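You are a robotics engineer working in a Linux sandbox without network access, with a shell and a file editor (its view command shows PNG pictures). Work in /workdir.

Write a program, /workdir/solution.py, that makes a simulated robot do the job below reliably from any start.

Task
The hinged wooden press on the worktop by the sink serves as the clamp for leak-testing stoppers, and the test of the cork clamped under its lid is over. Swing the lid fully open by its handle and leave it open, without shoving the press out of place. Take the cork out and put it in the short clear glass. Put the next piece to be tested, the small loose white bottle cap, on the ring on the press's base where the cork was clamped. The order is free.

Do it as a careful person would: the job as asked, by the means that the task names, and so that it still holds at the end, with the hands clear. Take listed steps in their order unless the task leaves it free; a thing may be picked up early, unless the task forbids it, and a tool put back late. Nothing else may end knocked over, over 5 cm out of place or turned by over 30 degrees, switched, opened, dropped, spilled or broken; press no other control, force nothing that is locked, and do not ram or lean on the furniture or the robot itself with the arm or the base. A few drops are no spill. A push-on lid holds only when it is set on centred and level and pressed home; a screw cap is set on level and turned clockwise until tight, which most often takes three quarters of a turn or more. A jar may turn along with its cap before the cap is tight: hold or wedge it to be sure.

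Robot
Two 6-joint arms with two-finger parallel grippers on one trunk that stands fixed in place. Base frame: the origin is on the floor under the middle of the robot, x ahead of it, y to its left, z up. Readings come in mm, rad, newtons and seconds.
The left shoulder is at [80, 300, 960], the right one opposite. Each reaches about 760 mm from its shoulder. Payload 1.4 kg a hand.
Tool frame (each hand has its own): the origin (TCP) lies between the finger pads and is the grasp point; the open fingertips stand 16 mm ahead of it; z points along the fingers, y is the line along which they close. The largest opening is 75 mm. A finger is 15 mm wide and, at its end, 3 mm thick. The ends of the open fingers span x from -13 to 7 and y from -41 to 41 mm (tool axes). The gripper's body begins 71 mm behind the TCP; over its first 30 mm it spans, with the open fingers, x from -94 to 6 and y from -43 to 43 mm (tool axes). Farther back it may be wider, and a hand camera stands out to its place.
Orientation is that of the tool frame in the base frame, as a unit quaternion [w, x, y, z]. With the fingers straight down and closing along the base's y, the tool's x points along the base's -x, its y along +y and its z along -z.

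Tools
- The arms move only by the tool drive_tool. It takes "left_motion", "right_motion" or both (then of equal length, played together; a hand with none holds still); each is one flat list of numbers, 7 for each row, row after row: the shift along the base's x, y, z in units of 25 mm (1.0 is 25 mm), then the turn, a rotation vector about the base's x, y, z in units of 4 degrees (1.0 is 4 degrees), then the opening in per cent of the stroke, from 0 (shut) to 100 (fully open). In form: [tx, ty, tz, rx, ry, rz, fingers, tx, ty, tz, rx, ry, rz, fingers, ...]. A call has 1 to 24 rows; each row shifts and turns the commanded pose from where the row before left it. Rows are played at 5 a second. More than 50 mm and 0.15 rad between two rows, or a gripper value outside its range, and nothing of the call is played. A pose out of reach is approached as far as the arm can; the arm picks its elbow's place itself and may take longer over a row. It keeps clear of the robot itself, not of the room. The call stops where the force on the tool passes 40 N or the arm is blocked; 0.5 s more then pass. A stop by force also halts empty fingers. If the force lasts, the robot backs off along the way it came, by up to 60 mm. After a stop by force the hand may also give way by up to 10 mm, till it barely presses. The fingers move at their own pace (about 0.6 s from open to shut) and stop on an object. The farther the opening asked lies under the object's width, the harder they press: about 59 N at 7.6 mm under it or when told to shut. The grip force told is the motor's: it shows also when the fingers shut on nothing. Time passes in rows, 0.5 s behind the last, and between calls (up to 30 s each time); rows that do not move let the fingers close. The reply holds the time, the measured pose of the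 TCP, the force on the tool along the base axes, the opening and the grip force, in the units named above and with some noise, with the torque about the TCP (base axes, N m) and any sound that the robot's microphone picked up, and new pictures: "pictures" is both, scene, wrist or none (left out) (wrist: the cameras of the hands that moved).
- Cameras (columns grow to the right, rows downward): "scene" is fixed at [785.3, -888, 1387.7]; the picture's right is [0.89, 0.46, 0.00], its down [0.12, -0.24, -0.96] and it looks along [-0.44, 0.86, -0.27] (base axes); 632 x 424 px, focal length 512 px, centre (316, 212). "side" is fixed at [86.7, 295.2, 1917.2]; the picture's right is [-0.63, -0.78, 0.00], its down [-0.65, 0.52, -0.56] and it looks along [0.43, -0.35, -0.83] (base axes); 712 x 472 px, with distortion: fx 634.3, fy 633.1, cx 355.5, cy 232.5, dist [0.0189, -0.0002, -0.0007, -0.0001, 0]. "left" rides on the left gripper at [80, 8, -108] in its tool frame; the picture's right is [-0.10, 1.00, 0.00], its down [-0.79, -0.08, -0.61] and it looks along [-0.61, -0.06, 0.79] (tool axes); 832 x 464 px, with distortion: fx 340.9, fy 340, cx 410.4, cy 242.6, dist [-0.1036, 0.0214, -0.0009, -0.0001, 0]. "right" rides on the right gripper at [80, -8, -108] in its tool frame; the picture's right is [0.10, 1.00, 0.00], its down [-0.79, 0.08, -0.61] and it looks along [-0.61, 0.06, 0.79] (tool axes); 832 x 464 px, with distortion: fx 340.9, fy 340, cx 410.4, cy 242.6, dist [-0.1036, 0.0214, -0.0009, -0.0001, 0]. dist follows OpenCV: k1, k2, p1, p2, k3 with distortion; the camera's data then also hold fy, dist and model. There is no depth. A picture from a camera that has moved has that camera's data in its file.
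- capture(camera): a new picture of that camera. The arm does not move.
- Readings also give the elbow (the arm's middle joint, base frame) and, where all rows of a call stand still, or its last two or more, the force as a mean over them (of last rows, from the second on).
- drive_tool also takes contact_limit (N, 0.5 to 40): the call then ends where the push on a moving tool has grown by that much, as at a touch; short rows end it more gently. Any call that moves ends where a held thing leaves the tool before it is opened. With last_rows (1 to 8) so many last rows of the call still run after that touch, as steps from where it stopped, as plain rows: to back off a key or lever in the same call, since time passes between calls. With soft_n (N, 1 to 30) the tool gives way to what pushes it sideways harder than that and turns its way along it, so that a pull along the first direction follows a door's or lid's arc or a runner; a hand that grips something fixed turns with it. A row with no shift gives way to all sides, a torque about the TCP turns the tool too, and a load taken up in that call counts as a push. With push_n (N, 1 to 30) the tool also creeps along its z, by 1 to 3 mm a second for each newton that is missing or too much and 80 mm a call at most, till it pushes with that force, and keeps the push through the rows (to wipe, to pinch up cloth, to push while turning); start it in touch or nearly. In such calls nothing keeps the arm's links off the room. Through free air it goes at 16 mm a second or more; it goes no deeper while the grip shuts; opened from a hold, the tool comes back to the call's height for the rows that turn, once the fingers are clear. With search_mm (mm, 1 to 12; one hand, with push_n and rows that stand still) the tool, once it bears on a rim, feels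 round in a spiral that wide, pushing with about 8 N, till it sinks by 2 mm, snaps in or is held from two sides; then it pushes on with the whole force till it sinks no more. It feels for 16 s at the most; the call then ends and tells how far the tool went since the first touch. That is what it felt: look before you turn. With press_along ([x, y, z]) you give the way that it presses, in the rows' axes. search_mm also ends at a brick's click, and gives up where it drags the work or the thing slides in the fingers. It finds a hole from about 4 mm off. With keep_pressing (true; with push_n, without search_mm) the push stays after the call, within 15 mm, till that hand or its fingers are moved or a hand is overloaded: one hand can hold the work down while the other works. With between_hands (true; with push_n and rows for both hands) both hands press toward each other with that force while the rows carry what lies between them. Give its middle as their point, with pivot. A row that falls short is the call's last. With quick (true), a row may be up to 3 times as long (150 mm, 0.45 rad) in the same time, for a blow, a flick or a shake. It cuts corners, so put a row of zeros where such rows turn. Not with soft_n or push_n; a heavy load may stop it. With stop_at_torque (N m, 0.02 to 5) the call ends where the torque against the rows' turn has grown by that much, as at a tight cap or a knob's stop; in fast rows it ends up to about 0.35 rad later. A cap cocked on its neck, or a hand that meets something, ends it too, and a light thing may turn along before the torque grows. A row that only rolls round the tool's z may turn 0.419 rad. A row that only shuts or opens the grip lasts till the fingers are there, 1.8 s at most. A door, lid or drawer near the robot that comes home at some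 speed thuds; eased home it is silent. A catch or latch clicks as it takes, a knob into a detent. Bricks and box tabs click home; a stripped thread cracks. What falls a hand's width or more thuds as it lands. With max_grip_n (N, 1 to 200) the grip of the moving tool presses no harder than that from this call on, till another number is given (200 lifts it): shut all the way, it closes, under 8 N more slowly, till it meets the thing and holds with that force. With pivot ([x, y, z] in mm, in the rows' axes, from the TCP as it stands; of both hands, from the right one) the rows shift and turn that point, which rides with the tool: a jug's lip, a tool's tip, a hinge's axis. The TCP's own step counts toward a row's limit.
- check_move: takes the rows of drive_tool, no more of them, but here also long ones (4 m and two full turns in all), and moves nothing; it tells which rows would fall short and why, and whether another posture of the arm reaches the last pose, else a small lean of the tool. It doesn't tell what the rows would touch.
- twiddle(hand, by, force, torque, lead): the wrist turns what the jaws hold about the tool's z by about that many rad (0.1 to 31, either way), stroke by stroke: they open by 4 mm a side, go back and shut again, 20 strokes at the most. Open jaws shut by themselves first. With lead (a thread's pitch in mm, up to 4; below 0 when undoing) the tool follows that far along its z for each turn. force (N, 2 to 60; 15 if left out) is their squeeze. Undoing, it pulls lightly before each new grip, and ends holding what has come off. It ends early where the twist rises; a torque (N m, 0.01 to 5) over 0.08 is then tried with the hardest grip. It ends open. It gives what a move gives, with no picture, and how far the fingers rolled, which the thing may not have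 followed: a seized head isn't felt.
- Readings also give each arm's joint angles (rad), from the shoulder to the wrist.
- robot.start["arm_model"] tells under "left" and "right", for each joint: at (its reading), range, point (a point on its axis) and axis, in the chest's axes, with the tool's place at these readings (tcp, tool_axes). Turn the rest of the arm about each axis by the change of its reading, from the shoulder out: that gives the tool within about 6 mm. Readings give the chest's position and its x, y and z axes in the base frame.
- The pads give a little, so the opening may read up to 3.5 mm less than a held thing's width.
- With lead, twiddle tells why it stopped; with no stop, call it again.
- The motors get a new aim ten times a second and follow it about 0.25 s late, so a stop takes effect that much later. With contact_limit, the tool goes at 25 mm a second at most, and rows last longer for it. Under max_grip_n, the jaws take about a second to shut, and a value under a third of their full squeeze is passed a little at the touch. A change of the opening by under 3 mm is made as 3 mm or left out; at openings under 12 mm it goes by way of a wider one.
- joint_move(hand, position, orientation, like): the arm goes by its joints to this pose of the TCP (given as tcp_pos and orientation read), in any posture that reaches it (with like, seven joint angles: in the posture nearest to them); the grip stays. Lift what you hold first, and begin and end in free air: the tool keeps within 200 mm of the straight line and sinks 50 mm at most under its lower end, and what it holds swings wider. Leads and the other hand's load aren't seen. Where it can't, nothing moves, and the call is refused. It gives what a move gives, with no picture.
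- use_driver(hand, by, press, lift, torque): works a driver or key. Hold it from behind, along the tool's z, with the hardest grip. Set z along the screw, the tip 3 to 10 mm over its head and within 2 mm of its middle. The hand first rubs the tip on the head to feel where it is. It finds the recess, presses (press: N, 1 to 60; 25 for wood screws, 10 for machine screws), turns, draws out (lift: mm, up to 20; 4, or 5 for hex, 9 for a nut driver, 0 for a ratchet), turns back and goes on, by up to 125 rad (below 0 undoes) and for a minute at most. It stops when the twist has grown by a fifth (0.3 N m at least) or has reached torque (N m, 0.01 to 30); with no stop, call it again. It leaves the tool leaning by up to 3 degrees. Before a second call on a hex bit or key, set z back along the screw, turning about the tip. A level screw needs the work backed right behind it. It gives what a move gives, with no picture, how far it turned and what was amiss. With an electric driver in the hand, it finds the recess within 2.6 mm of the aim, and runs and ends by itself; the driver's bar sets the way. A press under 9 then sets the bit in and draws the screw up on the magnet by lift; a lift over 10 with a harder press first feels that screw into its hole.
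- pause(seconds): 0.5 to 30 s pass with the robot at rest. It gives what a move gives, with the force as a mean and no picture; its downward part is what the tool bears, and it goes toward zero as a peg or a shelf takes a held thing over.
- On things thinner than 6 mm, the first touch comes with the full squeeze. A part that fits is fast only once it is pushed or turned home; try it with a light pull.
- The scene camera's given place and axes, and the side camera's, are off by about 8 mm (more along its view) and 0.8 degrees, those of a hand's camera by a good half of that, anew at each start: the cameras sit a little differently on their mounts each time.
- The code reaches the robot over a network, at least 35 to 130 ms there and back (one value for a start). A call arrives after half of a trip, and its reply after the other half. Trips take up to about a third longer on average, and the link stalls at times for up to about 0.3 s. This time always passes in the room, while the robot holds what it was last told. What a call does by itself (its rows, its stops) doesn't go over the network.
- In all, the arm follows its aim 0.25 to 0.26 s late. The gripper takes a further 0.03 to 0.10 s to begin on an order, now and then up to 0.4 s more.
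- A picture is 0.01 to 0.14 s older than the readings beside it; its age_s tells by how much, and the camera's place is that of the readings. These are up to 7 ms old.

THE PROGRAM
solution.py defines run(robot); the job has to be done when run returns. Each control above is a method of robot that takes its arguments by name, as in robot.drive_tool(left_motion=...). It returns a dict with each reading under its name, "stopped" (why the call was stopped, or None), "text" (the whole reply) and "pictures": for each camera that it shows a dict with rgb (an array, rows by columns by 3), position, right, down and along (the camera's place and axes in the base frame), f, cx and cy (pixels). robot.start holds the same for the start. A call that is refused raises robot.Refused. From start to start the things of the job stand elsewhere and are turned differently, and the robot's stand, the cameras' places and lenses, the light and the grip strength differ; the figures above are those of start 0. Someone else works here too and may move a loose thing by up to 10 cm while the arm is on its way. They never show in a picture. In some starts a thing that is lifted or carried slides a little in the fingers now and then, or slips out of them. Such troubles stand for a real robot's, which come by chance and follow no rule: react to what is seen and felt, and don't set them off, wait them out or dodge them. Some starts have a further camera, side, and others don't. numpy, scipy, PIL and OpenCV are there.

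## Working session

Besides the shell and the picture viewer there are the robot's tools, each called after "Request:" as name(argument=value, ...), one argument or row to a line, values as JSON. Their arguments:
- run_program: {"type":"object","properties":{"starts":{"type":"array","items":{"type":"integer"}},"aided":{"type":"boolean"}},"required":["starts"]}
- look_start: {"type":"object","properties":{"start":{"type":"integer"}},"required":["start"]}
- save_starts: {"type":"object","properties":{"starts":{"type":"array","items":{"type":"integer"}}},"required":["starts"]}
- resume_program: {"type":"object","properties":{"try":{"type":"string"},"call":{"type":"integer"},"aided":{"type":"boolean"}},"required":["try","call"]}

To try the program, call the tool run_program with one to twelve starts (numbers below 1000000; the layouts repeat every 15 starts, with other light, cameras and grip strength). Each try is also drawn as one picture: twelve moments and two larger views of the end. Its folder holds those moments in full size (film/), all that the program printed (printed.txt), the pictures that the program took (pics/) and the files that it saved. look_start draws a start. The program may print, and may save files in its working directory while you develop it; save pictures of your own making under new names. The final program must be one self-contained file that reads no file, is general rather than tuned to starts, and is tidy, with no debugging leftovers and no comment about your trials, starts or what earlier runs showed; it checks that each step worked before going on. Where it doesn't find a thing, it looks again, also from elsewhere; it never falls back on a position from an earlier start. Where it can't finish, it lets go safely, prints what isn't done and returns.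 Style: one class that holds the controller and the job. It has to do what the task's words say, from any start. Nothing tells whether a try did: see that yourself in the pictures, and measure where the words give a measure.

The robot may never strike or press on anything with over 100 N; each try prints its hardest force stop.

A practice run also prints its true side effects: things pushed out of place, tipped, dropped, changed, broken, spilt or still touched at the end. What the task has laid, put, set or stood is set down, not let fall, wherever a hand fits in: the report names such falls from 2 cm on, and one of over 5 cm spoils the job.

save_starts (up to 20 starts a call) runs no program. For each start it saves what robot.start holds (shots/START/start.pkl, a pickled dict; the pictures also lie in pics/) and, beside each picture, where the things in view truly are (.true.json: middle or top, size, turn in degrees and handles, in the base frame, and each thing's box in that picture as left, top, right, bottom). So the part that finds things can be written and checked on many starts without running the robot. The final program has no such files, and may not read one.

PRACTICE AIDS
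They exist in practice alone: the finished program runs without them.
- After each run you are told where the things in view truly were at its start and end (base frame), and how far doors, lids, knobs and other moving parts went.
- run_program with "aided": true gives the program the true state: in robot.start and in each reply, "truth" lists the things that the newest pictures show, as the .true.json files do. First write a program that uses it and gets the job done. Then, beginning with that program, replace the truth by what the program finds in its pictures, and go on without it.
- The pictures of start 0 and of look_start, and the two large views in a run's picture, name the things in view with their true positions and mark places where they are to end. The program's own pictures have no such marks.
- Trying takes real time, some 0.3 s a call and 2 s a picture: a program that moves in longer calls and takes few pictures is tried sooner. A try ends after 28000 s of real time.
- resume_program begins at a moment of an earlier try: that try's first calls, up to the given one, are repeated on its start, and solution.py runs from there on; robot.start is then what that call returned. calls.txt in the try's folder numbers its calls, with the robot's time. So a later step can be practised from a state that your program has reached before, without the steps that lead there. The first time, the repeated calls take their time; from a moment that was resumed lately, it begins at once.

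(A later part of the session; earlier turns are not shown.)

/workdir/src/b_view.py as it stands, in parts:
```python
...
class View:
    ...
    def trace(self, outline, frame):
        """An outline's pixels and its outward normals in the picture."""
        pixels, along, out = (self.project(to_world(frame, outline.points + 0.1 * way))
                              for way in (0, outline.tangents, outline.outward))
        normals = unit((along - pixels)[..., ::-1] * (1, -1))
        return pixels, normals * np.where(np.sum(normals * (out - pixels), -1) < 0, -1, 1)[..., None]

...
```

Request:
run_program(
  starts=[4,0,12],
  aided=true,
)

```text
start 4: the program ran to its end; ended at 132 s after 106 calls; force stops 1, the hardest at 40 N; side effects: none; picture: runs/007_start4/film.png
truly, at the start (base frame, mm): plantain press lid middle [591.0, 6.0, 994.0], turned to 14.5 degrees (shut 0.0, open 112.0); bottle cork middle [597.0, 10.0, 963.0], turned -90.0 degrees; rum glass middle [427.0, 268.0, 958.0], turned -54.0 degrees; lid middle [520.0, -250.0, 928.0], turned -90.0 degrees; ring on the plantain press top [597.0, 10.0, 948.0], turned 120.0 degrees; cutlery cupboard left drawer middle [519.0, 230.0, 765.0], slid to 0.0 (shut 0.0, open 420.0); plantain press middle [562.0, -11.0, 948.0], turned -60.0 degrees
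truly, at the end (base frame, mm): plantain press lid middle [720.0, 81.0, 1050.0], turned to 112.0 degrees (shut 0.0, open 112.0); rum glass middle [427.0, 268.0, 958.0], turned -54.0 degrees; lid middle [597.0, 10.0, 956.0], turned -66.0 degrees; ring on the plantain press top [597.0, 10.0, 948.0], turned 120.0 degrees; plantain press middle [562.0, -11.0, 948.0], turned -60.0 degrees; cutlery cupboard right drawer middle [519.0, -214.0, 765.0], slid to 0.0 (shut 0.0, open 420.0); cutlery cupboard left drawer middle [519.0, 230.0, 765.0], slid to 0.0 (shut 0.0, open 420.0)
truly, parts that move: plantain press lid turns from 0 (shut) to 112 (open) degrees: 14.5 at the start, 14.5 to 112 on the way, 112 at the end; cutlery cupboard left drawer slides from 0 (shut) to 420 (open) mm: 0 at the start, 0 to 0 on the way, 0 at the end; cutlery cupboard right drawer slides from 0 (shut) to 420 (open) mm: 0 at the start, 0 to 0 on the way, 0 at the end; spray bottle trigger turns from 0 (shut) to 20 (open) degrees: -0 at the start, -0 to -0 on the way, -0 at the end
Trying again: the cork stands elsewhere
Trying again: the left hand was stopped: stopped in row 1 (left hand): the force on the tool passed its limit at 40 N (the readings are from after the stop); the commanded pose is now the measured one
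Trying again: the cap is not where it was
Trying again: the cap stands elsewhere
mount [86. 95.] time 131.7 calls 107

start 0: the program ran to its end; ended at 108 s after 79 calls; force stops 0; side effects: none; picture: runs/007_start0/film.png
truly, at the start (base frame, mm): plantain press lid middle [591.0, 6.0, 994.0], turned to 14.5 degrees (shut 0.0, open 112.0); bottle cork middle [597.0, 10.0, 963.0], turned -90.0 degrees; rum glass middle [385.0, 236.0, 958.0], turned -137.0 degrees; lid middle [520.0, -250.0, 928.0], turned -90.0 degrees; ring on the plantain press top [597.0, 10.0, 948.0], turned 120.0 degrees; cutlery cupboard left drawer middle [519.0, 230.0, 765.0], slid to 0.0 (shut 0.0, open 420.0); plantain press middle [562.0, -11.0, 948.0], turned -60.0 degrees
truly, at the end (base frame, mm): plantain press lid middle [720.0, 82.0, 1050.0], turned to 112.0 degrees (shut 0.0, open 112.0); rum glass middle [385.0, 236.0, 958.0], turned -137.0 degrees; lid middle [520.0, -250.0, 928.0], turned -90.0 degrees; ring on the plantain press top [597.0, 10.0, 948.0], turned 120.0 degrees; plantain press middle [562.0, -10.0, 948.0], turned -60.0 degrees; cutlery cupboard left drawer middle [519.0, 230.0, 765.0], slid to 0.0 (shut 0.0, open 420.0); cutlery cupboard right drawer middle [519.0, -214.0, 765.0], slid to 0.0 (shut 0.0, open 420.0)
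truly, parts that move: plantain press lid turns from 0 (shut) to 112 (open) degrees: 14.5 at the start, 14.1 to 112 on the way, 112 at the end; cutlery cupboard left drawer slides from 0 (shut) to 420 (open) mm: 0 at the start, 0 to 0 on the way, 0 at the end; cutlery cupboard right drawer slides from 0 (shut) to 420 (open) mm: 0 at the start, 0 to 0 on the way, 0 at the end; spray bottle trigger turns from 0 (shut) to 20 (open) degrees: -0 at the start, -0 to -0 on the way, -0 at the end
Trying again: the left hand was stopped: stopped in row 3 (left hand): the held thing left the tool; the commanded pose is now the measured one
Trying again: the cap is not where it was
Trying again: the cap is not where it was
Trying again: no hand can take the cap to the ring
Trying again: no hand can take the cap to the ring
Trying again: no hand can take the cap to the ring
Trying again: no hand can take the cap to the ring
Not done: move_cap
mount [86. 90.] time 108.0 calls 80

start 12: the program ran to its end; ended at 47 s after 31 calls; force stops 0; side effects: none; picture: runs/007_start12/film.png
truly, at the start (base frame, mm): plantain press lid middle [591.0, 56.0, 994.0], turned to 14.5 degrees (shut 0.0, open 112.0); bottle cork middle [597.0, 60.0, 963.0], turned -90.0 degrees; rum glass middle [387.0, 273.0, 958.0], turned 32.0 degrees; lid middle [520.0, -200.0, 928.0], turned -90.0 degrees; ring on the plantain press top [597.0, 60.0, 948.0], turned 120.0 degrees; cutlery cupboard left drawer middle [519.0, 280.0, 765.0], slid to 0.0 (shut 0.0, open 420.0); plantain press middle [562.0, 39.0, 948.0], turned -60.0 degrees
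truly, at the end (base frame, mm): plantain press lid middle [591.0, 56.0, 994.0], turned to 14.5 degrees (shut 0.0, open 112.0); bottle cork middle [597.0, 60.0, 963.0], turned -90.0 degrees; rum glass middle [387.0, 273.0, 958.0], turned 32.0 degrees; lid middle [520.0, -200.0, 928.0], turned -90.0 degrees; ring on the plantain press top [597.0, 60.0, 948.0], turned 120.0 degrees; plantain press middle [562.0, 39.0, 948.0], turned -60.0 degrees; cutlery cupboard left drawer middle [519.0, 280.0, 765.0], slid to 0.0 (shut 0.0, open 420.0); cutlery cupboard right drawer middle [519.0, -164.0, 765.0], slid to 0.0 (shut 0.0, open 420.0)
truly, parts that move: plantain press lid turns from 0 (shut) to 112 (open) degrees: 14.5 at the start, 14.5 to 14.5 on the way, 14.5 at the end; cutlery cupboard left drawer slides from 0 (shut) to 420 (open) mm: 0 at the start, 0 to 0 on the way, 0 at the end; cutlery cupboard right drawer slides from 0 (shut) to 420 (open) mm: 0 at the start, 0 to 0 on the way, 0 at the end
Trying again: the press is not where it was
Trying again: the press is not where it was
Trying again: the press is not where it was
Trying again: the press is not where it was
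Trying again: the press is not where it was
Trying again: the press is not where it was
Not done: open_lid
mount [86. 93.] time 47.2 calls 32
```

```bash
cd /workdir; cat > dev/tr.sh <<'E'
#!/bin/bash
# tr.sh run from to
awk -v a=${2:-0} -v b=${3:-9999} '/^#/{n=substr($1,2)+0} n>=a&&n<=b' /workdir/runs/$1/trace.txt | grep -v plan_look | sed 's/plantain //g; s/\.0\b//g; s/; the commanded.*//; s/ \[0\.[0-9]s\]//' | cut -c1-${4:-170}
E
chmod +x dev/tr.sh; dev/tr.sh 007_start4 24; echo; dev/tr.sh 007_start12 0 12
```

```text
#24 t38.7 left rows 15 pos [509.8, 59.9, 1071.4] F [5.9, -2.7, 0.3] open 75 0  
#25 capture left {'press lid': ([720, 81, 1050], 112)}
    sight_press press #25 score 0.76 seen 0.72 at [681.   52.3 920.6] up 1 yaw -150.1 lid 112 [1.2s]
    plan_into_glass left cost 4.08 goal [428.9 262.1 976. ] lean 17 head -6
    plan_into_glass right cost inf goal [424.6 256.4 990. ] lean 17 head 36 [1.1s]
    plan_pick left cost 0.87 goal [592.6  11.2 981.4] lean 44 head -28
#26 t43.4 left rows 3 pos [550.6, 35.6, 1032.3] F [7.3, -4, 3.7] open 60 0  
#27 capture left {'bottle cork': ([593, 9, 963], 0)}
    sight cork #27 score 0.89 seen 1.00 at [601.    6.2 961.1] up 1 yaw -0.2
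#28 t44.6 left rows 2 pos [562, 27.7, 1011.3] F [-7, 4.7, -3.2] open 60 0.1  
#29 capture left {'bottle cork': ([547, -8, 963], 0)}
    sight cork #29 score 0.84 seen 1.00 at [551.7 -10.8 960.9] up 1 yaw 133.2
#30 t46.4 left rows 2 pos [554.8, 31.4, 1020.9] F [3.3, -1.3, 0.7] open 60 0.1  
    plan_into_glass left cost 4.08 goal [428.9 262.1 976. ] lean 17 head -6
    plan_into_glass right cost inf goal [424.6 256.4 990. ] lean 17 head 36 [1.1s]
    plan_pick left cost 0.16 goal [544.4  -6.2 979.5] lean 36 head -32
#31 t49.3 left rows 2 pos [511.2, 17.6, 1041.9] F [-0.1, 0.7, 0.9] open 60 0  
#32 capture left 
    sight cork #32 score 0.89 seen 1.00 at [550.9 -11.3 959.9] up 1 yaw 133
#33 t50.7 left rows 3 pos [519.5, 7.6, 1016.9] F [-0.7, 0.6, 0.7] open 60 0  
#34 capture left 
    sight cork #34 score 0.90 seen 1.00 at [551.4 -11.4 960.6] up 1 yaw 132.9
#35 t51.9 left rows 2 pos [532.4, -0.3, 987.8] F [-8.9, 6, -3.9] open 60 0.1  
#36 capture left 
    sight cork #36 score 0.90 seen 1.00 at [552.4 -11.5 961.8] up 1 yaw 132.8
#37 t53 left rows 2 pos [548.1, -9, 983.4] F [-7.8, 4.3, -3.4] open 60 0  
#38 t53.8 left rows 1 pos [545.7, -7.1, 968.7] F [11.7, -8.1, 3.5] open 60 0  
#39 t54.6 left rows 1 pos [545.1, -7.5, 994.2] F [4.7, -2.6, 2.4] open 60 0.1  
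#40 t55.7 left rows 1 pos [545.2, -6.5, 967.4] F [5.4, -3.1, 2.3] open 60 0 stopped in row 1 (left hand): the force on the tool passed its limit at 40 N (the readings are
#42 t59.3 left rows 6 pos [512.3, 14.6, 1031] F [-2.7, 1.3, -3.7] open 60 0  
    plan_into_glass left cost 4.08 goal [428.9 262.1 976. ] lean 17 head -6
    plan_into_glass right cost inf goal [424.6 256.4 990. ] lean 17 head 36 [1.1s]
    plan_pick left cost 0.16 goal [545.1  -6.9 980.4] lean 36 head -32
#43 t62 left rows 1 pos [511.5, 15.4, 1033.2] F [-2.6, 1.6, -2.3] open 60 0  
#44 capture left 
    sight cork #44 score 0.90 seen 1.00 at [552.3 -10.4 960.7] up 1 yaw 132.5
#45 t63.2 left rows 2 pos [518.8, 9.3, 1024.6] F [-4.1, 2.4, -0.1] open 60 0  
#46 capture left 
    sight cork #46 score 0.89 seen 1.00 at [551.5 -10.1 960.9] up 1 yaw 132.2
#47 t64.6 left rows 3 pos [535.5, 0.4, 994.5] F [-9, 4.8, -3.2] open 60 0  
#48 capture left 
    sight cork #48 score 0.88 seen 1.00 at [553.   -9.  961.9] up 1 yaw 132.2
#49 t65.7 left rows 2 pos [544.5, -4.5, 977.7] F [-6.6, 3.7, -4] open 60 0.1  
#50 t66.5 left rows 1 pos [548.2, -6.6, 983.1] F [-11, 5.5, -4.1] open 60 0  
#51 t67.5 left rows 1 pos [545.8, -4.5, 968.6] F [13.3, -8.9, 4.7] open 60 0  
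#52 t68.3 left rows 1 pos [546.3, -4.7, 996.6] F [-10.2, 5.9, -2.9] open 60 0  
#53 t69.3 left rows 2 pos [545.6, -4.5, 967.8] F [9.2, -5.8, 3.6] open 60 0  
#54 capture left 
    sight cork #54 score 0.87 seen 1.00 at [553.5  -8.7 963.1] up 1 yaw 132.1
#55 t70.3 left rows 1 pos [545.5, -3.4, 992.3] F [1, -0.6, 1.2] open 60 0.1  
#56 t71.1 left rows 1 pos [546, -3.7, 976.9] F [4.4, -2.8, 1.9] open 60 0  
#57 t71.9 left rows 1 pos [546.2, -4.1, 983.2] F [-5.8, 2.9, -2.2] open 60 0.1  
#58 t75.5 left rows 2 pos [547.2, -3.9, 978.2] F [0.7, -1.1, 0.3] open 21.4 16.6  
#59 t76.5 left rows 2 pos [547.2, -3.8, 978.2] F [2, 0.2, 1] open 21.4 16.7  
#60 t78.1 left rows 5 pos [514.1, 14.5, 1034.9] F [6.2, -3.2, 2.5] open 21.4 16.7  
    plan_into_glass left cost 3.92 goal [428.9 262.1 976. ] lean 17 head -6
#61 t82 left rows 13 pos [432.3, 261, 1049.6] F [7.1, -1.1, 5.2] open 21.4 16.2  
#62 capture left {'bottle cork': ([431, 260, 1035], 19)}
    sight_hold cork #62 score 0.93 seen 0.62 at [ 434.8  259.8 1032.5] up 0.9 yaw 157.7 in tool [ 2.7 -0.4 16.6] axis [-6.  -0.2 -8. ]
    sight glass #62 score 0.75 seen 1.00 at [429.6 268.6 955. ] up 1 yaw 174.2
#63 t83.2 left rows 2 pos [423.6, 270, 1031.7] F [5.2, -0.8, 3.6] open 21.4 16.6  
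#64 capture left {'bottle cork': ([422, 269, 1018], 19)}
    sight_hold cork #64 score 0.96 seen 0.63 at [ 425.7  269.3 1014.8] up 0.9 yaw 157.2 in tool [ 2.6 -0.5 16.6] axis [-6.  -0.3 -8. ]
    sight glass #64 score 0.71 seen 0.88 at [429.6 268.7 955.2] up 1 yaw 174.2
#65 t84.6 left rows 3 pos [426, 269.8, 999] F [3.8, 0, 1.5] open 21.4 16.6  
#66 capture left {'bottle cork': ([424, 269, 985], 19)}
    sight_hold cork #66 score 0.74 seen 0.62 at [428.6 269.1 981.7] up 0.9 yaw 157.1 in tool [ 2.2 -0.3 17.3] axis [-6.  -0.3 -8. ]
#67 t85.8 left rows 2 pos [426.8, 269.5, 984.2] F [6.5, -0.1, 2.1] open 21.4 16.5  
#68 capture left {'bottle cork': ([425, 268, 970], 19)}
    sight_hold cork #68 score 0.72 seen 0.63 at [427.9 269.1 967.8] up 0.9 yaw 157.3 in tool [ 3.6 -0.1 15.6] axis [-6.1 -0.3 -7.9]
#69 t86.8 left rows 1 pos [426.9, 269.1, 973.9] F [4.1, 0.6, 1.5] open 21.4 17  
#70 t87.8 left rows 2 pos [426.8, 268.7, 973.8] F [3.4, -0.3, 1.5] open 24.5 0.1  
#71 t88.8 left rows 2 pos [426.8, 268.4, 973.8] F [3.6, -0.2, 1.3] open 21.4 0.1  
#72 t90.6 left rows 6 pos [425.8, 268.3, 1052.4] F [-5.5, 0, -3.9] open 21.4 0.1  
#73 t92 left rows 3 pos [360.1, 274.9, 1110] F [0.4, -0.1, 0.8] open 74.6 0  
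#74 capture left {'bottle cork': ([418, 269, 944], 0)}
    sight glass #74 score 0.78 seen 1.00 at [430.5 266.6 954. ] up 1 yaw 174.2
    cork_in_glass (np.True_, np.float64(0.41876430205949655))
    plan_set_down left cost 0.00 goal [592.5  11.3 967.3] lean 45 head -28
    plan_pick left cost 0.04 goal [590.2  71.1 966.4] lean 44 head -23
    plan_set_down right cost 0.00 goal [592.6   1.7 967.3] lean 45 head 30
    plan_pick right cost 0.42 goal [588.8  64.6 965.3] lean 52 head 14
#75 t95.1 left rows 9 pos [542, 93.6, 1018] F [-6.1, 4, 0] open 59.7 0  
#76 capture left 
    sight cap none
#77 t96.5 left rows 1 pos [546.8, 89.6, 1017.9] F [-8.2, 4.1, -3.4] open 59.7 0.1  
#78 t97.7 left rows 2 pos [509.4, 106.3, 1062.1] F [-4.3, 1.8, -3.4] open 74.6 0.1  
#79 capture left 
    sight cap #79 score 0.56 seen 1.00 at [ 501.8 -225.5  928.3] up 1 yaw 105.5
    plan_set_down left cost 0.00 goal [592.5  11.3 967.3] lean 45 head -28
    plan_pick left cost inf goal [ 503.4 -220.9  940.7] lean 14 head -110
    plan_set_down right cost 0.00 goal [592.6   1.7 967.3] lean 45 head 30
    plan_pick right cost 0.00 goal [ 492.1 -227.1  939.1] lean 44 head 10
#80 t101.3 left rows 9 pos [307.9, 255.5, 1107.6] F [-1.7, -0.9, -1.4] open 74.6 0.2  
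#81 t103.2 right rows 6 pos [444.4, -235.8, 993.2] F [-0.2, 0, 3] open 60 0  
#82 capture right 
    sight cap #82 score 0.80 seen 1.00 at [ 524.4 -252.9  929.1] up 1 yaw -179
#83 t104.7 right rows 1 pos [444, -235.5, 990.6] F [-0.7, 1.2, 1.9] open 60 0  
    plan_set_down left cost 0.00 goal [592.5  11.3 967.3] lean 45 head -28
    plan_pick left cost inf goal [ 526.1 -248.4  941.4] lean 14 head -110
    plan_set_down right cost 0.00 goal [592.6   1.7 967.3] lean 45 head 30
    plan_pick right cost 0.00 goal [ 514.4 -254.   939.7] lean 46 head 6
#84 t106 right rows 1 pos [459.1, -259.5, 984.6] F [-2.1, 0.8, 0.5] open 60 0  
#85 capture right 
    sight cap #85 score 0.76 seen 1.00 at [ 525.1 -251.   929.4] up 1 yaw -179
#86 t107.2 right rows 2 pos [483.6, -255.9, 973.2] F [-4.6, -0.8, -1.6] open 60 0  
#87 capture right 
    sight cap #87 score 0.79 seen 1.00 at [ 524.2 -249.7  929.5] up 1 yaw -179
#88 t108.3 right rows 2 pos [501.1, -252.7, 953.2] F [-4.1, -1.6, 0.2] open 60 0.1  
#89 capture right 
    sight cap #89 score 0.85 seen 1.00 at [ 524.5 -248.3  929.3] up 1 yaw -179
#90 t109.5 right rows 2 pos [514.8, -249.5, 940] F [-3.1, -1.3, -0.9] open 60 0.1  
#91 capture right 
    sight cap #91 score 0.90 seen 1.00 at [ 522.9 -248.2  930. ] up 1 yaw -179
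#92 t112.6 right rows 2 pos [517.4, -249.3, 941] F [-2.5, -0.2, -0.1] open 30.8 16.4  
#93 t113.6 right rows 2 pos [517.4, -249.3, 941] F [-2.2, -0.9, -0.3] open 30.8 17.5  
#94 t115.2 right rows 5 pos [469.8, -257.2, 987.4] F [3.5, 1.6, 1.2] open 30.8 16.6  
    plan_set_down right cost 0.00 goal [596.4   3.8 967.7] lean 45 head 30
#95 t118.7 right rows 13 pos [561.2, -19.1, 1013.7] F [-9.7, -5.6, -5.3] open 30.8 16.4  
#96 capture right {'lid': ([564, -20, 999], 1)}
    sight_hold cap #96 score 0.88 seen 0.61 at [ 565.8  -16.6 1002.9] up 1 yaw -155.6 in tool [ 3.4 -0.2 10.9] axis [-6.9 -0.2 -7.2]
    sight_press press #96 score 0.76 seen 0.56 at [678.1  58.9 923.7] up 1 yaw -150.1 lid 112
#97 t120 right rows 2 pos [571.4, -1.1, 995.9] F [-10, -6.1, -4.7] open 30.8 16.4  
#98 capture right {'lid': ([575, -2, 981], 1)}
    sight_hold cap #98 score 0.93 seen 0.59 at [576.7   1.5 985.4] up 1 yaw -155.3 in tool [ 2.8 -0.3 11.6] axis [-7.  -0.2 -7.2]
    sight_press press #98 score 0.75 seen 0.53 at [678.1  59.2 924. ] up 1 yaw -150.1 lid 112
#99 t121.4 right rows 2 pos [583.2, 5.7, 980] F [-13, -7.9, -4.3] open 30.8 16.1  
#100 capture right {'lid': ([586, 4, 966], 1)}
    sight_hold cap #100 score 0.93 seen 0.59 at [588.2   8.6 969.5] up 1 yaw -155.3 in tool [ 2.8 -0.3 11.6] axis [-7.  -0.2 -7.2]
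    sight_press press #100 score 0.75 seen 0.48 at [678.4  59.4 924.2] up 1 yaw -150.1 lid 112
#101 t122.7 right rows 2 pos [594, 12.1, 971.5] F [-9.8, -7, -3.2] open 30.8 16.4  
#102 t124.9 right rows 2 pos [594.5, 11.4, 972.3] F [-5.2, -2.4, -1.1] open 44.9 0  
#103 t126.3 right rows 4 pos [557.4, -14, 997.8] F [8.5, 5.3, 2.5] open 44.9 0  
#104 t128.3 right rows 4 pos [506.7, -43.1, 1075.2] F [-2.5, -1.3, -3] open 74.8 0.1  
#105 capture right {'lid': ([597, 10, 956], 0)}
    sight_press press #105 score 0.81 seen 0.75 at [678.1  57.7 924.4] up 1 yaw -150.1 lid 112
    sight cap #105 score 0.90 seen 1.00 at [599.6  13.8 959.4] up 1 yaw -0
#106 t131.7 right rows 10 pos [307.7, -256.4, 1105.8] F [0.3, -0.1, -1.2] open 74.8 0  

#1 t2.2 left rows 6 pos [305.8, 257.4, 1104.2] F [1.9, -1, 3.9] open 75.1 0.1  
#2 t4.3 right rows 8 pos [307.5, -258.7, 1103.5] F [2, -0.8, 4.7] open 75.1 0.1  
#3 capture scene {'press lid': ([591, 56, 994], 14.5), 'bottle cork': ([597, 60, 963], 0), 'rum glass': ([387, 273, 958], 0), 'lid': ([520, -200, 928], 0), 'press': ([562
#4 capture side 
#5 capture left 
#6 capture right 
    spot_press press #3 score 0.73 seen 1.00 at [660.9 102.9 923.7] up 1 yaw -150 [1.4s]
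    spot_press press #4 score 0.70 seen 1.00 at [678.9  98.5 915.3] up 1 yaw -150 [1.2s]
    sight_press press #6 score 0.59 seen 0.69 at [678.8 103.6 922.2] up 1 yaw -150 lid 14.5
    sight_press press #5 score 0.70 seen 0.76 at [682.3 106.1 924.8] up 1 yaw -150 lid 14.5
    sight glass #5 score 0.56 seen 1.00 at [401.6 269.9 960.2] up 1 yaw 175.4
    sight cap none
    sight cap #6 score 0.85 seen 1.00 at [ 528.5 -198.2  928.1] up 1 yaw -165
    plan_swing left cost 0.70 goal [-87.3   2.4 245.1] lean 101 head 127
    plan_swing right cost inf goal [-80.6  -3.  230.1] lean 85 head -88
#7 t14.3 left rows 18 pos [439.4, 41.6, 1041.9] F [-0.8, 2.1, 1.5] open 45.9 0.1  
#8 capture left 
    sight_press SETBACK the press is not where it was
#9 t16 left rows 2 pos [439.3, 41.5, 1041.8] F [0.4, 0.3, 1] open 59.8 0.1  
#10 t17.5 left rows 5 pos [392.9, 75, 1046.5] F [3, -2, -0.1] open 59.8 0.1  
    plan_swing left cost 0.70 goal [-87.3   2.4 245.1] lean 101 head 127
    plan_swing right cost inf goal [-80.6  -3.  230.1] lean 85 head -88
#11 t19.4 left rows 2 pos [437.8, 43.9, 1035.8] F [-5.1, 3.4, 0.4] open 45.9 0  
#12 capture left 
    sight_press SETBACK the press is not where it was
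```

```bash
cd /workdir; dev/tr.sh 007_start0 0
```

```text
#1 t2.2 left rows 6 pos [305.1, 255.4, 1105.3] F [0.4, 0.8, 1.9] open 75 0.1  
#2 t4.4 right rows 8 pos [305.4, -256.9, 1104.7] F [0.5, -1.3, -1.6] open 75 0.1  
#3 capture scene {'press lid': ([591, 6, 994], 14.5), 'bottle cork': ([597, 10, 963], 0), 'rum glass': ([385, 236, 958], 0), 'lid': ([520, -250, 928], 0), 'press': ([562,
#4 capture side 
#5 capture left 
#6 capture right 
    spot_press press #3 score 0.83 seen 1.00 at [658.6  70.3 915.4] up 1 yaw -149.3 [1.2s]
    spot_press press #4 score 0.81 seen 1.00 at [691.5  44.7 916.5] up 1 yaw -150.2 [1.6s]
    sight_press SETBACK the press is not where it was
    sight_press press #5 score 0.65 seen 0.91 at [683.3  55.1 914.6] up 1 yaw -149.7 lid 14.5
    sight glass none
    sight glass none
    sight cap #5 score 0.56 seen 0.75 at [565.2  45.1 955. ] up 1 yaw 147.9
#7 t10.9 left rows 3 pos [370.2, 256.8, 1078.9] F [-5, -1, -4.3] open 75 0  
#8 capture left 
    sight glass #8 score 0.81 seen 1.00 at [387.1 237.5 952.4] up 1 yaw 161.5
    plan_swing left cost 0.70 goal [-87.3   2.4 245.1] lean 101 head 127
    plan_swing right cost inf goal [-80.6  -3.  230.1] lean 85 head -88
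#9 t17.4 left rows 22 pos [440.4, -10.4, 1031.3] F [1.9, -1.3, 1.8] open 45.9 0  
#10 capture left 
    sight_press press #10 score 0.76 seen 0.41 at [687.7  57.1 911.1] up 1 yaw -149.7 lid 14.5
#11 t18.7 left rows 2 pos [456.5, -21.1, 1015.6] F [-4.7, 4, 1.4] open 45.9 0.1  
#12 capture left 
    sight_press press #12 score 0.78 seen 0.39 at [689.6  58.6 910.9] up 1 yaw -149.7 lid 14.5
#13 t20.4 left rows 3 pos [486, -36.8, 1022.9] F [-5.1, 3.6, -0.1] open 45.9 0.1  
#14 capture left 
    sight_press press #14 score 0.67 seen 0.42 at [688.9  59.  910.6] up 1 yaw -149.7 lid 14.5
#15 t21.7 left rows 2 pos [506.2, -51.1, 1015.1] F [-4.9, 4.1, 0.4] open 45.9 0.1  
#16 t24.5 left rows 2 pos [506.8, -51.4, 1015.3] F [-3.1, 1.6, 0.8] open 19.5 3  
#17 t25.6 left rows 2 pos [506.8, -51.4, 1015.2] F [-2.5, 1.3, -0.2] open 19.5 2.4  
#18 t27.4 left rows 4 pos [515.1, -48, 1029.2] F [-0.7, -0.3, -1] open 18 6 stopped in row 3 (left hand): the held thing left the tool
#20 t30.3 left rows 2 pos [515.1, -48.1, 1029.5] F [-0.6, 0.8, 0.2] open 60.1 0  
#21 t31.9 left rows 5 pos [472.3, -9.8, 1032.2] F [3.3, -3.3, -1.2] open 60.1 0  
    plan_swing left cost 0.80 goal [-87.3   2.4 245.1] lean 101 head 127
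    plan_swing right cost inf goal [-80.6  -3.  230.1] lean 85 head -88
#22 t33.9 left rows 2 pos [454.9, 1.7, 1019.4] F [1.7, -2.5, 0.6] open 46.2 0.1  
#23 capture left {'press lid': ([591, 6, 993], 14.3), 'bottle cork': ([596, 10, 963], 0)}
    sight_press press #23 score 0.78 seen 0.42 at [689.4  57.5 909.1] up 1 yaw -149.7 lid 14.5
#24 t35.2 left rows 2 pos [465.4, -10.8, 1017.1] F [-2.2, 3.4, -0.1] open 46.2 0.1  
#25 capture left 
    sight_press press #25 score 0.74 seen 0.43 at [686.5  55.5 909.7] up 1 yaw -149.7 lid 14.5
#26 t36.8 left rows 3 pos [486.1, -36.1, 1021.3] F [-2.4, 3.1, 0.7] open 46.2 0  
#27 capture left 
    sight_press press #27 score 0.66 seen 0.42 at [685.3  55.9 910.6] up 1 yaw -149.7 lid 14.5
#28 t38.2 left rows 2 pos [501.8, -55.4, 1015.8] F [-5, 5.6, 1] open 46.2 0.1  
#29 t41 left rows 2 pos [502, -55.7, 1014.8] F [-2.9, 3.1, 0.8] open 18.9 3.6  
#30 t42 left rows 2 pos [502.1, -55.7, 1014.7] F [-3.1, 3.6, 1.2] open 18.9 4.3  
#31 t43.4 left rows 4 pos [522.1, -46.3, 1056.1] F [-4, 0.9, -2.9] open 18.9 7.2  
#32 t45.4 left rows 4 pos [558.9, -22.7, 1113.4] F [-0.8, -1.7, -1.6] open 20.1 6.5  
#33 t46.8 left rows 4 pos [606.3, 4, 1151.9] F [-0.6, 0.2, -1.9] open 22.6 6.5  
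#34 t48.3 left rows 4 pos [657, 35.3, 1173.9] F [-0.1, -0.5, -0.6] open 25.1 6.8  
#35 t50 left rows 4 pos [708.9, 65.1, 1178.9] F [0.9, -0.2, 0.6] open 28.5 7.5  
#36 t51.8 left rows 4 pos [765.7, 98, 1148.4] F [-4.7, 0.5, -1.7] open 31.9 6.7  
#37 t53 left rows 2 pos [767.1, 104.6, 1155.4] F [1.2, -0.2, -0.6] open 59.8 0.1  
#38 t54.6 left rows 5 pos [715.7, 130.3, 1143.8] F [2.8, -1, -1.6] open 59.8 0  
#39 t58.6 left rows 16 pos [512.7, 59.9, 1064.5] F [10.9, -5.9, 6.7] open 74.7 0.1  
#40 capture left {'press lid': ([720, 82, 1050], 112), 'bottle cork': ([595, 9, 963], 0), 'press': ([562, -10, 948], 0)}
    sight_press press #40 score 0.73 seen 0.69 at [680.2  59.1 915.4] up 1 yaw -149.7 lid 112 [1.3s]
    plan_into_glass left cost 3.56 goal [384.2 238.1 970.9] lean 17 head -11
    plan_into_glass right cost 6.08 goal [390.2 242.6 984.9] lean 57 head 59 [1.0s]
    plan_pick left cost 0.64 goal [592.4  17.2 976.5] lean 42 head -28
    plan_pick right cost 1.30 goal [591.6   9.4 976.3] lean 44 head 20
#41 t63.3 left rows 2 pos [548.7, 40.9, 1031.7] F [-8.6, 5, -4.8] open 59.8 0  
#42 capture left 
    sight cork #42 score 0.91 seen 1.00 at [600.5  13.4 955.3] up 1 yaw 0.5
#43 t64.7 left rows 3 pos [564, 31.7, 1007.2] F [-8.1, 4.1, -2.5] open 59.8 0.1  
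#44 capture left 
    sight cork #44 score 0.89 seen 1.00 at [600.2  13.3 956.3] up 1 yaw 0.8
#45 t65.9 left rows 2 pos [581.3, 24.1, 988.1] F [-13.1, 5.9, -5.2] open 59.8 0.1  
#46 capture left 
    sight cork #46 score 0.90 seen 1.00 at [602.3  13.1 957.2] up 1 yaw 1
#47 t67.2 left rows 2 pos [597.5, 14.8, 980.2] F [-4.5, 3, -1] open 59.8 0  
#48 t68 left rows 1 pos [594.9, 16.4, 962.2] F [4, -2.9, 0.7] open 59.8 0  
#49 t68.8 left rows 1 pos [593.7, 17.6, 977.3] F [-2.9, 0.1, -2.1] open 59.8 0  
#50 capture left 
    sight cork #50 score 0.87 seen 1.00 at [601.6  13.5 958.6] up 1 yaw 1.5
#51 t72.6 left rows 2 pos [593.5, 18.7, 980.8] F [-4.7, 1.4, 0.2] open 20.5 16.6  
#52 t73.6 left rows 2 pos [593.6, 18.8, 980.9] F [-4.1, 1.6, -0.2] open 20.5 16.6  
#53 t75.3 left rows 5 pos [554.2, 39.9, 1022.6] F [11.6, -6.2, 4.3] open 20.5 16.6  
    plan_into_glass left cost 2.66 goal [384.2 238.1 970.9] lean 17 head -11
#54 t79.3 left rows 13 pos [386.8, 237.5, 1044.4] F [-2.8, -0.3, -2.2] open 20.5 16.7  
#55 capture left {'bottle cork': ([384, 236, 1026], 24)}
    sight_hold cork #55 score 0.93 seen 0.68 at [ 386.5  237.7 1021.7] up 0.9 yaw 20.7 in tool [ 7.7 -0.4 21.4] axis [-6.9  0.2 -7.2]
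    sight glass #55 score 0.78 seen 1.00 at [386.3 238.3 951.2] up 1 yaw 161.5
#56 t80.5 left rows 2 pos [381.7, 239.9, 1028.7] F [3.4, -0.9, 2.7] open 20.5 16.3  
#57 capture left {'bottle cork': ([379, 238, 1010], 25)}
    sight_hold cork #57 score 0.93 seen 0.68 at [ 380.5  239.7 1005.9] up 0.9 yaw 21.5 in tool [ 7.8 -0.4 21.6] axis [-7.   0.2 -7.2]
    sight glass #57 score 0.74 seen 0.88 at [387.  238.2 951.5] up 1 yaw 161.5
#58 t82 left rows 3 pos [384.6, 238.9, 995.7] F [6.1, -1.7, 3.9] open 20.5 16.3  
#59 capture left {'bottle cork': ([382, 238, 976], 25)}
    sight_hold cork #59 score 0.74 seen 0.69 at [381.6 239.3 973. ] up 0.9 yaw 21.6 in tool [ 8.9 -0.2 20.1] axis [-7.   0.2 -7.1]
#60 t83.2 left rows 2 pos [383.2, 238.1, 979.9] F [6.4, -0.2, 3.2] open 20.5 16.6  
#61 capture left {'bottle cork': ([381, 238, 961], 25)}
    sight_hold cork #61 score 0.81 seen 0.68 at [378.6 239.  959.6] up 0.9 yaw 21.7 in tool [10.2 -0.  18. ] axis [-7.1  0.2 -7.1]
#62 t84.2 left rows 1 pos [384.2, 239.1, 971.3] F [3.4, -0.8, 1.4] open 20.5 16.3  
#63 t85.2 left rows 2 pos [384.5, 239, 970] F [5.4, -1.6, 2.1] open 23.6 0  
#64 t86.2 left rows 2 pos [384.3, 238.6, 969.9] F [0.5, 0, -0.2] open 20.5 0  
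#65 t87.8 left rows 5 pos [384, 239.1, 1046.4] F [-5.3, 1, -4.6] open 20.5 0  
#66 t89.2 left rows 3 pos [320.4, 252, 1108.3] F [2.5, -1.9, 1.6] open 74.7 0  
#67 capture left {'bottle cork': ([373, 240, 944], 0)}
    sight glass #67 score 0.71 seen 1.00 at [387.3 239.8 949.5] up 1 yaw 161.6
    cork_in_glass (np.True_, np.float64(0.45537757437070936))
    plan_set_down left cost 0.01 goal [592.   17.4 962.1] lean 45 head -28
    plan_pick left cost 0.00 goal [556.2  49.6 965.6] lean 46 head -27
    plan_set_down right cost 0.04 goal [593.2   6.4 962.1] lean 45 head 40
    plan_pick right cost 0.00 goal [556.9  39.4 965.6] lean 46 head 34
#68 t92.3 left rows 9 pos [508.3, 75.6, 1018.1] F [-6.7, 5.3, -2.7] open 59.8 0  
#69 capture left 
    sight cap none
#70 t93.8 left rows 1 pos [510.7, 72.9, 1011.5] F [-3.9, 2.6, -1.2] open 59.8 0.1  
#71 t95.2 left rows 3 pos [491, 84.7, 1072.8] F [-0.1, -0.6, 1.1] open 74.7 0  
#72 capture left 
    sight cap #72 score 0.75 seen 1.00 at [ 526.2 -242.4  927.6] up 1 yaw 110.1
    plan_set_down left cost 0.00 goal [592.   17.4 962.1] lean 45 head -28
    plan_pick left cost inf goal [ 527.8 -237.9  939.9] lean 14 head -109
    plan_set_down right cost 0.00 goal [592.2   7.8 962.1] lean 45 head 30
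    plan_pick right cost 0.00 goal [ 516.5 -243.6  938.4] lean 44 head 7
#73 t98.8 left rows 9 pos [307.4, 257.7, 1108] F [1.5, -1.8, 3.5] open 74.7 0.1  
#74 t100.9 right rows 7 pos [464, -249.5, 990.9] F [0.7, 0, 2.9] open 60.1 0.1  
#75 capture right 
    sight cap none
#76 t102.4 right rows 1 pos [466, -249.8, 984.9] F [-3.7, -0.5, -0.4] open 60.1 0  
#77 t103.8 right rows 3 pos [452.1, -251.7, 1074.6] F [-3.9, -0.5, -4.5] open 75 0.1  
#78 capture right 
    sight cap #78 score 0.60 seen 1.00 at [ 770.7 -135.2  928.6] up 1 yaw -161.3
    plan_set_down left cost 0.00 goal [592.   17.4 962.1] lean 45 head -28
    plan_pick left cost inf goal [ 770.8 -130.4  941. ] lean 14 head -91
    plan_set_down right cost 0.00 goal [592.2   7.8 962.1] lean 45 head 30
    plan_pick right cost inf goal [ 767.4 -131.7  941. ] lean 14 head -47
    plan_set_down left cost 0.00 goal [592.   17.4 962.1] lean 45 head -28
    plan_pick left cost inf goal [ 770.8 -130.4  941. ] lean 14 head -91
    plan_set_down right cost 0.00 goal [592.2   7.8 962.1] lean 45 head 30
    plan_pick right cost inf goal [ 767.4 -131.7  941. ] lean 14 head -47
    plan_set_down left cost 0.00 goal [592.   17.4 962.1] lean 45 head -28
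    plan_pick left cost inf goal [ 770.8 -130.4  941. ] lean 14 head -91
    plan_set_down right cost 0.00 goal [592.2   7.8 962.1] lean 45 head 30
    plan_pick right cost inf goal [ 767.4 -131.7  941. ] lean 14 head -47
    plan_set_down left cost 0.00 goal [592.   17.4 962.1] lean 45 head -28
    plan_pick left cost inf goal [ 770.8 -130.4  941. ] lean 14 head -91
    plan_set_down right cost 0.00 goal [592.2   7.8 962.1] lean 45 head 30
    plan_pick right cost inf goal [ 767.4 -131.7  941. ] lean 14 head -47
#79 t108 right rows 5 pos [308.8, -255.9, 1108.9] F [1.5, -0.7, 2.5] open 75 0.1  
```

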